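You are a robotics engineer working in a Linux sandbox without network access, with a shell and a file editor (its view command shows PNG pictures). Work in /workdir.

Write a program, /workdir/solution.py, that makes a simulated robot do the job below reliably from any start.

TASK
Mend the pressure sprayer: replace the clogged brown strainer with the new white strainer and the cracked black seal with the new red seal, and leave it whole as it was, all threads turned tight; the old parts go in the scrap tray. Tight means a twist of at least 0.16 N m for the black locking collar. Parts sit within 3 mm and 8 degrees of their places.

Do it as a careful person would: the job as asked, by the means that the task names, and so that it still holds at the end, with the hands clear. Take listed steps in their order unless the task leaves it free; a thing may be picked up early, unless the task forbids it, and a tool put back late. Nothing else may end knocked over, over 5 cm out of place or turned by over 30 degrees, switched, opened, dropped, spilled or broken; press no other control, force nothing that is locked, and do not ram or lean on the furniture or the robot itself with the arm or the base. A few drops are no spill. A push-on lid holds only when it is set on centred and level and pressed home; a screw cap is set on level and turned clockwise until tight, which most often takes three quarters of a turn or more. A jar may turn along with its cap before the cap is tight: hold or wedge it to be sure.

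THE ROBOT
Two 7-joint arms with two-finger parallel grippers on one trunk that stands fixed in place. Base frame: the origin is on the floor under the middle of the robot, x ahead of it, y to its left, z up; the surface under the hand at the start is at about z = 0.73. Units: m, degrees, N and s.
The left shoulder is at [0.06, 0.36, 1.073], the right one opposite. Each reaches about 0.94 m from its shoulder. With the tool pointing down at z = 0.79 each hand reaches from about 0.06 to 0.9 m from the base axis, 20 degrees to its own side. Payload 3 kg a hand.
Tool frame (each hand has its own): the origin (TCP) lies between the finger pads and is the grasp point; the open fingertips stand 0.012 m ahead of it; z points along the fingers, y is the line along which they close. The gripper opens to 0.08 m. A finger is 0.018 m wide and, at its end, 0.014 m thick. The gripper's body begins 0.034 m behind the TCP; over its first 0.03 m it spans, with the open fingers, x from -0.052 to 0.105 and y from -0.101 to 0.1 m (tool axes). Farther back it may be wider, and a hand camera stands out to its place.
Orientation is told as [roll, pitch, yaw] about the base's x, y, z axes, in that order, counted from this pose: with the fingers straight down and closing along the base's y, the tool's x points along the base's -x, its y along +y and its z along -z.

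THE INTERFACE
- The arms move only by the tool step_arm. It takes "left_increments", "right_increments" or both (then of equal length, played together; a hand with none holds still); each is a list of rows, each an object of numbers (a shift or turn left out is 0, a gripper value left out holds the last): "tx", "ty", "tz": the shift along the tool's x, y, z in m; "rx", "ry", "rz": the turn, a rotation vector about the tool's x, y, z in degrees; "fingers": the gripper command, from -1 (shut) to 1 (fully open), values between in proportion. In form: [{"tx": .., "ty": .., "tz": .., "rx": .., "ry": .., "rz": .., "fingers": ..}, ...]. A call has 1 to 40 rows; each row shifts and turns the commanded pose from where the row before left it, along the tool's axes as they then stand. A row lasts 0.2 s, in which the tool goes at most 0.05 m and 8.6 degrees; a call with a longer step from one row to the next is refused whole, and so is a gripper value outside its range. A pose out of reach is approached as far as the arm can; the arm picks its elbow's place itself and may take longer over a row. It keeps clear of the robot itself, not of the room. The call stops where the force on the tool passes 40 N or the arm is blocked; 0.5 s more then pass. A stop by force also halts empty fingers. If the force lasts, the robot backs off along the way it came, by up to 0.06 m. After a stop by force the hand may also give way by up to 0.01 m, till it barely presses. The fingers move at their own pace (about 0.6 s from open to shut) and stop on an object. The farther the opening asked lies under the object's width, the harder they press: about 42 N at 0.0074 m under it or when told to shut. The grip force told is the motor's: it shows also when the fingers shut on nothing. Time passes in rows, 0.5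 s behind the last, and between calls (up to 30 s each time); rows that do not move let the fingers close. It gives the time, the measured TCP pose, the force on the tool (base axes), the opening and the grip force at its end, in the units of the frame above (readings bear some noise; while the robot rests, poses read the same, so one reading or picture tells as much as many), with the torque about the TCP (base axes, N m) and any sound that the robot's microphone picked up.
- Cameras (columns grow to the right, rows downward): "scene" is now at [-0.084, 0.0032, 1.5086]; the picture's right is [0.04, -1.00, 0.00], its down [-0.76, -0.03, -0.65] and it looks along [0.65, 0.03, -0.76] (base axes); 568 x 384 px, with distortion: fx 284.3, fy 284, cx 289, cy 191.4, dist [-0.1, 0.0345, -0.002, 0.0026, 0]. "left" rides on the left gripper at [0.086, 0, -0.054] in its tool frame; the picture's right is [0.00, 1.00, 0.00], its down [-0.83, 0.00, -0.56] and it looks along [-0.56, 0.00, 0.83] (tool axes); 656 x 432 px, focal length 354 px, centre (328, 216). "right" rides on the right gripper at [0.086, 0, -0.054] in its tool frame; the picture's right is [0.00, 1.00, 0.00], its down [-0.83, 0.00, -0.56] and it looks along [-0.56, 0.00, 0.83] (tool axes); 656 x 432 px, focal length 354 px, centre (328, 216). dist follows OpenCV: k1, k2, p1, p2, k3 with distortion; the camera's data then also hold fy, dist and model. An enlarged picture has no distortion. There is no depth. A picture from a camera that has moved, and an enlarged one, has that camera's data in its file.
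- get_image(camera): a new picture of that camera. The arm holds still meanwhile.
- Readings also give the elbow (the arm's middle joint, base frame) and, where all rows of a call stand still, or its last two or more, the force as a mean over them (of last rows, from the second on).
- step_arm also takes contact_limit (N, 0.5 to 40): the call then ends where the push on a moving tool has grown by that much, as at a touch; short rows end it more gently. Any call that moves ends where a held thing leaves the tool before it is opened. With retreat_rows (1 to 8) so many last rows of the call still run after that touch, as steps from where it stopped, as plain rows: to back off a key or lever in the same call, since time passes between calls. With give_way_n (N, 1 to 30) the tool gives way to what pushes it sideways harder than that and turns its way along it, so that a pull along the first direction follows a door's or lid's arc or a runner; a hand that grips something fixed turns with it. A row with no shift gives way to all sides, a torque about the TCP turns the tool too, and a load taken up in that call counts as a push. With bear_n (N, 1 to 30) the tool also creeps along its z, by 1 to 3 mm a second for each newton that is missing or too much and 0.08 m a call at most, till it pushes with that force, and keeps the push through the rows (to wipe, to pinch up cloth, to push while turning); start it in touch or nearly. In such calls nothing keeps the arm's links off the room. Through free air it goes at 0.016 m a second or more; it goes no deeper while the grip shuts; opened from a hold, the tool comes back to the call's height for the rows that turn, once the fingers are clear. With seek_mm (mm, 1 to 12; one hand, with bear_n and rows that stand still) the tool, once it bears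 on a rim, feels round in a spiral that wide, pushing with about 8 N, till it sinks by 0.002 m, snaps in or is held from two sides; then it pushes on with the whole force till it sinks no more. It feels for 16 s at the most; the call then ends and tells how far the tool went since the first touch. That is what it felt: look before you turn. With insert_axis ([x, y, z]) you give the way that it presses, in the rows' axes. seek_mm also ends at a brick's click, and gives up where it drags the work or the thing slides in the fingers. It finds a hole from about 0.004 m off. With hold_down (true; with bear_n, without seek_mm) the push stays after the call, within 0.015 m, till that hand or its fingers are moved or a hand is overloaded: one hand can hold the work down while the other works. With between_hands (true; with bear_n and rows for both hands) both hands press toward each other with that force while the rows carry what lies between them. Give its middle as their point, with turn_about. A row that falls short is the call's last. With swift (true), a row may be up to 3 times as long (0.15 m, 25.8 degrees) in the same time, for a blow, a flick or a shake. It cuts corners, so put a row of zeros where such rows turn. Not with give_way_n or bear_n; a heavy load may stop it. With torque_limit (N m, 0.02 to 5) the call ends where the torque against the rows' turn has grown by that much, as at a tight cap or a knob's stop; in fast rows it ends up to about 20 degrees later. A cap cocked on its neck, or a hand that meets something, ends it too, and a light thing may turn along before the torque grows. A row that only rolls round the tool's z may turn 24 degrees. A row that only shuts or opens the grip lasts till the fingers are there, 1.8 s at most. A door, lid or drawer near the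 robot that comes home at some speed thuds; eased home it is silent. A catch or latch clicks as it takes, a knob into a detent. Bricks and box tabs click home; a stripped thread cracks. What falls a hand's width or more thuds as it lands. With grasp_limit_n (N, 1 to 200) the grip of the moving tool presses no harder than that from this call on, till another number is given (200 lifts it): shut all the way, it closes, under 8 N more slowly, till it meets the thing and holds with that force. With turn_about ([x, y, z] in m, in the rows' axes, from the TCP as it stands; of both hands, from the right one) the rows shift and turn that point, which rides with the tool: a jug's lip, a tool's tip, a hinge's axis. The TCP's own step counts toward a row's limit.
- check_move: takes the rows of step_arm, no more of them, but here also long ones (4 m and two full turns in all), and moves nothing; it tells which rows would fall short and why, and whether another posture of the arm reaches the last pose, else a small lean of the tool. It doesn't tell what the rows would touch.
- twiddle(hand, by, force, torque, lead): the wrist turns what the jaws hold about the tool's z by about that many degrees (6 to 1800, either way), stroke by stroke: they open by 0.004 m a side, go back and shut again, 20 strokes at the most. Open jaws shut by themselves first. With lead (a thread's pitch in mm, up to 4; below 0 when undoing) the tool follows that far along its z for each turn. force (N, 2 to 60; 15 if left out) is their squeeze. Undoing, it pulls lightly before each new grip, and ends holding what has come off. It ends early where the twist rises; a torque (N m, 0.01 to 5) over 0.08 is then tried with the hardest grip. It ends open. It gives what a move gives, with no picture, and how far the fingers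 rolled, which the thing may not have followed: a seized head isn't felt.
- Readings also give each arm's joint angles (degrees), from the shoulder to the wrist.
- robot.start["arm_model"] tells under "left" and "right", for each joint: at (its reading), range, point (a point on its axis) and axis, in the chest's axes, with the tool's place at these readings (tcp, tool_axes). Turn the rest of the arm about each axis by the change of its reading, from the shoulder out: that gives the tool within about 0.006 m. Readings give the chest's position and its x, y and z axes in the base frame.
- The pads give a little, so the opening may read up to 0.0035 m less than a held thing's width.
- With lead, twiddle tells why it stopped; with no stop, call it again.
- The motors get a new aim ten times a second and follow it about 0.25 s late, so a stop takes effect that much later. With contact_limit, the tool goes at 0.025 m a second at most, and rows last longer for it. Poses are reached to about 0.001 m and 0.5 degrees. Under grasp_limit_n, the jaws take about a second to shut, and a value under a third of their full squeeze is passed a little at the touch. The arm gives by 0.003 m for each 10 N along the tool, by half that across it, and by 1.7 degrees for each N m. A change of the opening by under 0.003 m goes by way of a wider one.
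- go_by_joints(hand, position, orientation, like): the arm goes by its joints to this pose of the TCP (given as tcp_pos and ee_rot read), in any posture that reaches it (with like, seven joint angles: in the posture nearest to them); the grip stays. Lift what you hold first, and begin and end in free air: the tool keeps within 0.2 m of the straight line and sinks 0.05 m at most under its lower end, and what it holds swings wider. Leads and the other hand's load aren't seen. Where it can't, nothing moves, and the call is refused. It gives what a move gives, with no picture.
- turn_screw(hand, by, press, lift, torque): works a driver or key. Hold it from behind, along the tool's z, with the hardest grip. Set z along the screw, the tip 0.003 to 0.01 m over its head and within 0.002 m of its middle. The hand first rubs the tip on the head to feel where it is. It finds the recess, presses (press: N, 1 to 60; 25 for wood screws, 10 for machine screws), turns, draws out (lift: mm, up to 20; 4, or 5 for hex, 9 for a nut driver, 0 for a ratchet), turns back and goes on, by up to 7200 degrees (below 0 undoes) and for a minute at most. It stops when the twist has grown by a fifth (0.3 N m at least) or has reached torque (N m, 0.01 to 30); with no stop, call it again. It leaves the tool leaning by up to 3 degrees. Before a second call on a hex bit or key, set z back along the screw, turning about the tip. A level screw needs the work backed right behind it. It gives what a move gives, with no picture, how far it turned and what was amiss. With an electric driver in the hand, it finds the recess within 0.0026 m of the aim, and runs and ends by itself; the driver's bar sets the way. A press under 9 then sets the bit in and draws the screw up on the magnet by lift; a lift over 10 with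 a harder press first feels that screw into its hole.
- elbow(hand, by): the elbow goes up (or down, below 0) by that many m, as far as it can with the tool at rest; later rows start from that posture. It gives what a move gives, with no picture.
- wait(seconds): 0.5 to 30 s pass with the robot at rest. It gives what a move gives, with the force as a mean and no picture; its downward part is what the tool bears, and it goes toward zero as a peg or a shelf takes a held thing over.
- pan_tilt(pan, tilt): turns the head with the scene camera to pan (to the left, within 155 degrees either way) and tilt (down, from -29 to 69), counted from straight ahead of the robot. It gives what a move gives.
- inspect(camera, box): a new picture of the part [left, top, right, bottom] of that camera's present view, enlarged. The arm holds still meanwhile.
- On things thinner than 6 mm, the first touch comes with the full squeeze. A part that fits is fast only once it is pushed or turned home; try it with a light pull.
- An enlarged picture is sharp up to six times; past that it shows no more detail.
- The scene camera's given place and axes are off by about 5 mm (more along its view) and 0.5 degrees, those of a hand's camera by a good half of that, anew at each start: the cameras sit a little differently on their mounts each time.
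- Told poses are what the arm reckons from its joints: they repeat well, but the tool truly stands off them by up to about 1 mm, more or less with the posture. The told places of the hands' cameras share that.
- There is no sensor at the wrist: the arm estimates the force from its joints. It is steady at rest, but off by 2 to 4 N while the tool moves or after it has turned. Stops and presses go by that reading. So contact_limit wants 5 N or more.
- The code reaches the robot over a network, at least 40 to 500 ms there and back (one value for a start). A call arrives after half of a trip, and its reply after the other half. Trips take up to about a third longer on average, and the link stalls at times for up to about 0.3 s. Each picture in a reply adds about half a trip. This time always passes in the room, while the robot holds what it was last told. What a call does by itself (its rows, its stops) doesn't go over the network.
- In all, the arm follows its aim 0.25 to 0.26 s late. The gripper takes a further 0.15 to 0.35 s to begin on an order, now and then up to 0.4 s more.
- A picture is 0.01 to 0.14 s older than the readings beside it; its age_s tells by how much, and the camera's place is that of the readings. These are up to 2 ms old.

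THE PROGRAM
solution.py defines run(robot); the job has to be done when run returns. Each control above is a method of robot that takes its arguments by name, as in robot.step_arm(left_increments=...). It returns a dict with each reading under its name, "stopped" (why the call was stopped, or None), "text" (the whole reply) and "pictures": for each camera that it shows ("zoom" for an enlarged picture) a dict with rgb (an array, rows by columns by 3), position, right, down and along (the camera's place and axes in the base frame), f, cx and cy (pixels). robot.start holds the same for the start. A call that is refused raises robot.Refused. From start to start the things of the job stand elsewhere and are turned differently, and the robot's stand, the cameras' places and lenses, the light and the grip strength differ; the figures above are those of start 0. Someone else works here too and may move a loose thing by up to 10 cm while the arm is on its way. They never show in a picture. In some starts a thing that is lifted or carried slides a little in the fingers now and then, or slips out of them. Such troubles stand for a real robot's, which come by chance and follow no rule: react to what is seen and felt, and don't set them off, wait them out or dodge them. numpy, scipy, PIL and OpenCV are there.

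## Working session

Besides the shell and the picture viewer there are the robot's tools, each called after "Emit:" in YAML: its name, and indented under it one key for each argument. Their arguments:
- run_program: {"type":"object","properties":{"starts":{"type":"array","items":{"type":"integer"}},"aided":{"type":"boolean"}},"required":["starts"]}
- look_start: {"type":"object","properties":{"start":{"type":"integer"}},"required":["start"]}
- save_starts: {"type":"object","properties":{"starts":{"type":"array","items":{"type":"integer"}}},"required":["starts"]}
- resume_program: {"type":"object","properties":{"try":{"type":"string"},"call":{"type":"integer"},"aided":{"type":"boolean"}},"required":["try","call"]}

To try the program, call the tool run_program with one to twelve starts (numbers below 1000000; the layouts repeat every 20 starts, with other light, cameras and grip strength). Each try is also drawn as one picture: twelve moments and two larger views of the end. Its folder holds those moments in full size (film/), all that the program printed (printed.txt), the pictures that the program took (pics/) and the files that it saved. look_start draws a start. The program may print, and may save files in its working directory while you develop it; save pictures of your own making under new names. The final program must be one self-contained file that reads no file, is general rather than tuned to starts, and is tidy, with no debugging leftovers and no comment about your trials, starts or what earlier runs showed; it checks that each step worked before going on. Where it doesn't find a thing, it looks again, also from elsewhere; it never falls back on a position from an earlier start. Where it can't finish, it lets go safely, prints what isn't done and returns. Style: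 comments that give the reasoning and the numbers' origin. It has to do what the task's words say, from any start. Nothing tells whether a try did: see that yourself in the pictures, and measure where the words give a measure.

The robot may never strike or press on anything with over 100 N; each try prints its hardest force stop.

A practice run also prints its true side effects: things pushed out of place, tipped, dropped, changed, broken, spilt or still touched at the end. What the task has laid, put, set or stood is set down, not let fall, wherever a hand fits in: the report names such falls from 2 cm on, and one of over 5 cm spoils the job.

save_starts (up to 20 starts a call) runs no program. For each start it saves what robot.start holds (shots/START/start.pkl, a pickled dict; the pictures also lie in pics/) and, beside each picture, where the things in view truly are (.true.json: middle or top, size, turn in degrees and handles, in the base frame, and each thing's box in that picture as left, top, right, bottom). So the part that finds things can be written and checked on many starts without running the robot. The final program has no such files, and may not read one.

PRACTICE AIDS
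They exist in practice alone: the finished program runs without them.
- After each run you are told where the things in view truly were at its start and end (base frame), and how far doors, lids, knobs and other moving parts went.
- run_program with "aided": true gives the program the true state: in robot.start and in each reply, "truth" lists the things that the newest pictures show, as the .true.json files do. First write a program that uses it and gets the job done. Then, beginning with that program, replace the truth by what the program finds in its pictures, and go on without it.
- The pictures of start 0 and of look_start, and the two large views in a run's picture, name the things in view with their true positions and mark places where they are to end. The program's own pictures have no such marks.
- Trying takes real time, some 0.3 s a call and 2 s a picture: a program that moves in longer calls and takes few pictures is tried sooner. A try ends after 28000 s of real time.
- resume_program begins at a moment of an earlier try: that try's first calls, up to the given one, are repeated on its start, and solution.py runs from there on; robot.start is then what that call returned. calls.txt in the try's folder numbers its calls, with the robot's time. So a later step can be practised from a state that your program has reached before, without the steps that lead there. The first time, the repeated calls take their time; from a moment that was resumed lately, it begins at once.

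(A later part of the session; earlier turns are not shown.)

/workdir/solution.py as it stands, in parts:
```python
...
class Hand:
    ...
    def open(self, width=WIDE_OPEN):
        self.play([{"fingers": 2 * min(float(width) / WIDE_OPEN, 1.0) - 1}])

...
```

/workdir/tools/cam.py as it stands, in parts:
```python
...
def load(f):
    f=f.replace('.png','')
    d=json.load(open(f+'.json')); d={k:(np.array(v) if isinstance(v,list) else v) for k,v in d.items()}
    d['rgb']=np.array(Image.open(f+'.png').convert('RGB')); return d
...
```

```bash
cd /workdir && python3 - <<'E'
from PIL import Image, ImageDraw
names=[231,234,238,245,248,251,289,292,297,310,321,324]
W,H=420,280
M=Image.new('RGB',(W*4,H*3))
for i,n in enumerate(names):
    im=Image.open(f'runs/046_start207/pics/{n:03d}_zoom.png').convert('RGB'); im.thumbnail((W,H))
    ImageDraw.Draw(im).text((4,4),str(n),fill=(255,255,0))
    M.paste(im,(W*(i%4),H*(i//4)))
M.save('/tmp/check207.png')
E
md5sum runs/046_start207/solution.py solution.py
```

```text
7eeff5ce4fc60cda6150c82c62a1ebb5  runs/046_start207/solution.py
7eeff5ce4fc60cda6150c82c62a1ebb5  solution.py
```

View /tmp/check207.png

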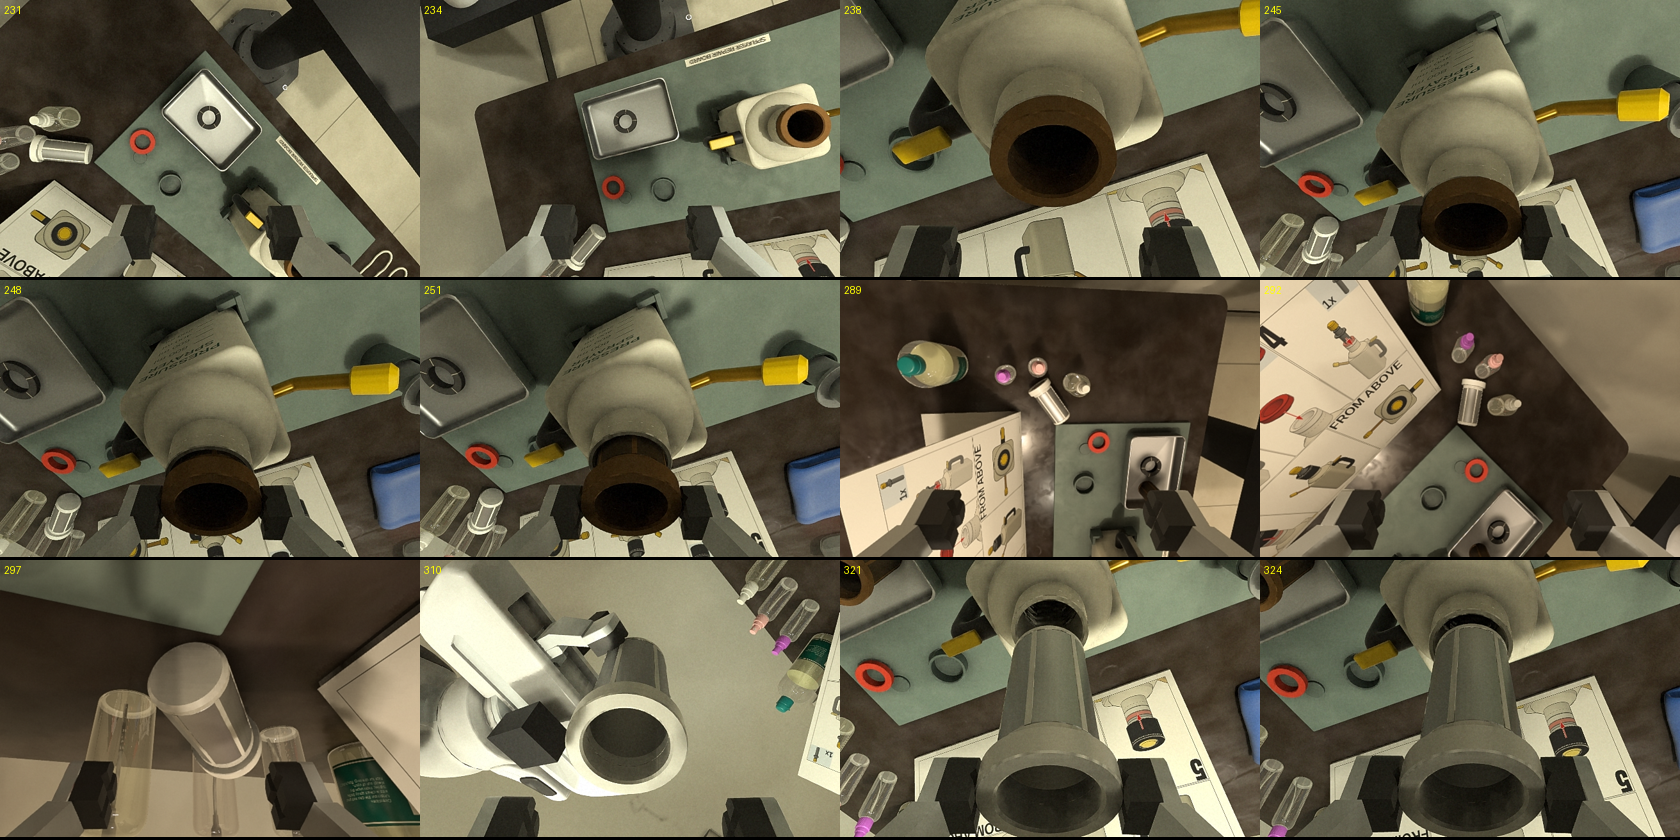

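```bash
cd /workdir && python3 - <<'E'
from PIL import Image, ImageDraw
import glob, os, json
fs=sorted(glob.glob('runs/046_start207/pics/*.png'))
fs=[f for f in fs if int(os.path.basename(f)[:3])<=231]
print(len(fs))
W,H=300,200
for k in range(2):
    part=fs[k*30:(k+1)*30]
    M=Image.new('RGB',(W*6,H*5))
    for i,f in enumerate(part):
        im=Image.open(f).convert('RGB'); im.thumbnail((W,H))
        ImageDraw.Draw(im).text((4,4),os.path.basename(f),fill=(255,255,0))
        M.paste(im,(W*(i%6),H*(i//6)))
    M.save(f'/tmp/early207_{k}.png')
for f in fs:
    j=json.load(open(f[:-4]+'.json'))
    print(os.path.basename(f), [round(x,3) for x in j.get('position',[])])
E
ls runs/046_start207/film
```

```text
51
000_left.png [0.524, 0.302, 1.185]
000_right.png [0.489, -0.268, 1.15]
000_scene.png [-0.083, 0.001, 1.51]
004_zoom.png [-0.083, 0.001, 1.51]
005_zoom.png [-0.083, 0.001, 1.51]
009_zoom.png [0.448, 0.072, 1.165]
011_zoom.png [0.448, 0.072, 1.165]
016_zoom.png [0.475, 0.106, 1.072]
022_zoom.png [0.632, 0.175, 1.072]
028_zoom.png [0.535, -0.018, 1.007]
034_zoom.png [0.418, 0.15, 1.168]
037_zoom.png [0.418, 0.15, 1.168]
041_zoom.png [0.475, 0.146, 1.068]
048_zoom.png [0.646, 0.134, 1.067]
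054_zoom.png [0.49, 0.283, 1.003]
061_zoom.png [0.477, 0.175, 1.045]
065_zoom.png [0.42, 0.374, 1.183]
069_zoom.png [0.553, 0.299, 1.183]
072_zoom.png [0.553, 0.452, 1.182]
081_zoom.png [0.633, 0.105, 1.008]
089_zoom.png [0.634, 0.105, 1.005]
098_zoom.png [0.634, 0.105, 1.006]
107_zoom.png [0.634, 0.104, 1.006]
113_zoom.png [0.488, 0.196, 1.005]
116_zoom.png [0.488, 0.195, 1.012]
120_zoom.png [0.487, 0.195, 1.022]
125_zoom.png [0.44, 0.43, 0.861]
136_zoom.png [0.476, 0.174, 1.08]
143_zoom.png [0.475, 0.175, 1.022]
146_zoom.png [0.475, 0.175, 1.03]
149_zoom.png [0.475, 0.176, 1.039]
153_zoom.png [0.475, 0.175, 1.126]
156_zoom.png [0.544, 0.321, 0.977]
159_zoom.png [0.543, 0.323, 0.956]
169_zoom.png [0.506, -0.04, 1.183]
173_zoom.png [0.397, -0.064, 1.184]
176_zoom.png [0.529, -0.14, 1.183]
179_zoom.png [0.53, 0.012, 1.183]
184_zoom.png [0.476, 0.174, 1.032]
190_zoom.png [0.476, 0.175, 0.992]
193_zoom.png [0.476, 0.175, 1.0]
197_zoom.png [0.476, 0.175, 1.011]
200_zoom.png [0.476, 0.175, 1.022]
203_zoom.png [0.556, -0.031, 0.85]
206_zoom.png [0.556, -0.031, 0.85]
215_zoom.png [0.481, -0.066, 1.182]
218_zoom.png [0.481, -0.066, 1.183]
221_zoom.png [0.482, -0.068, 1.183]
224_zoom.png [0.503, -0.042, 1.183]
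227_zoom.png [0.398, -0.068, 1.183]
231_zoom.png [0.529, -0.141, 1.183]
00_0s.png
01_24s.png
02_60s.png
03_83s.png
04_140s.png
05_176s.png
06_249s.png
07_309s.png
08_427s.png
09_529s.png
10_692s.png
11_746s.png
```

View /tmp/early207_0.png

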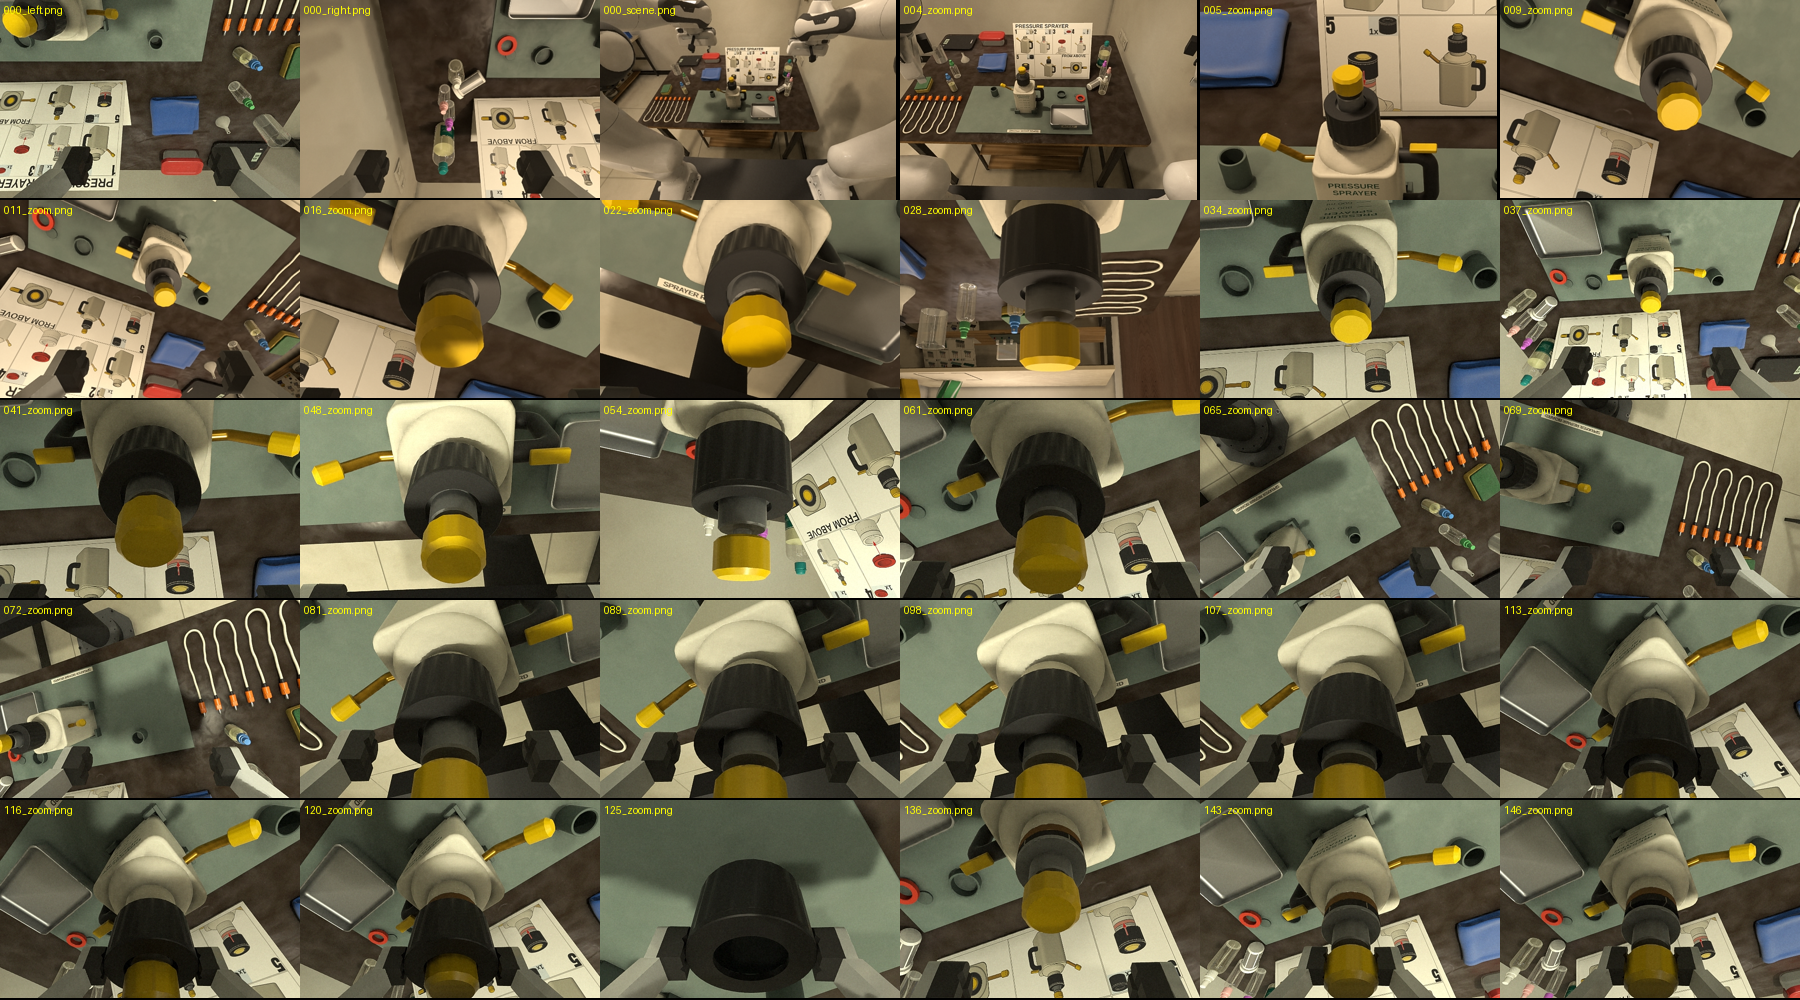

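```bash
cd /workdir && python3 - <<'E'
from PIL import Image, ImageDraw
names=[333,336,368,374,380,383,408,416,421,424,516,518]
W,H=420,280
M=Image.new('RGB',(W*4,H*3))
for i,n in enumerate(names):
    im=Image.open(f'runs/046_start207/pics/{n:03d}_zoom.png').convert('RGB'); im.thumbnail((W,H))
    ImageDraw.Draw(im).text((4,4),str(n),fill=(255,255,0))
    M.paste(im,(W*(i%4),H*(i//4)))
M.save('/tmp/check207b.png')
E
```

```text
(no output)
```

View /tmp/check207b.png

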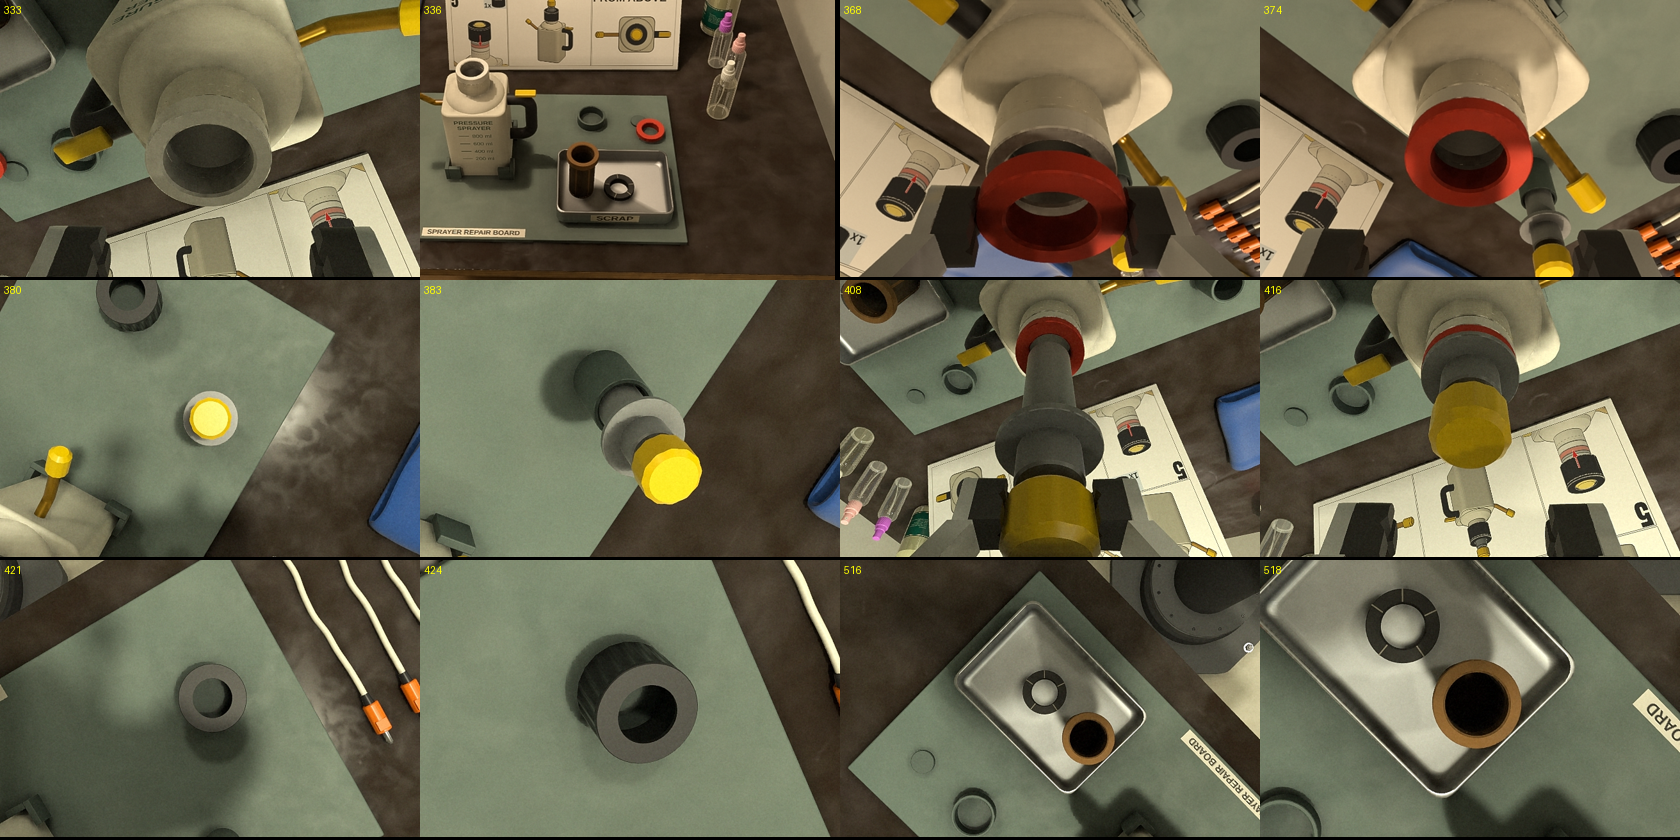

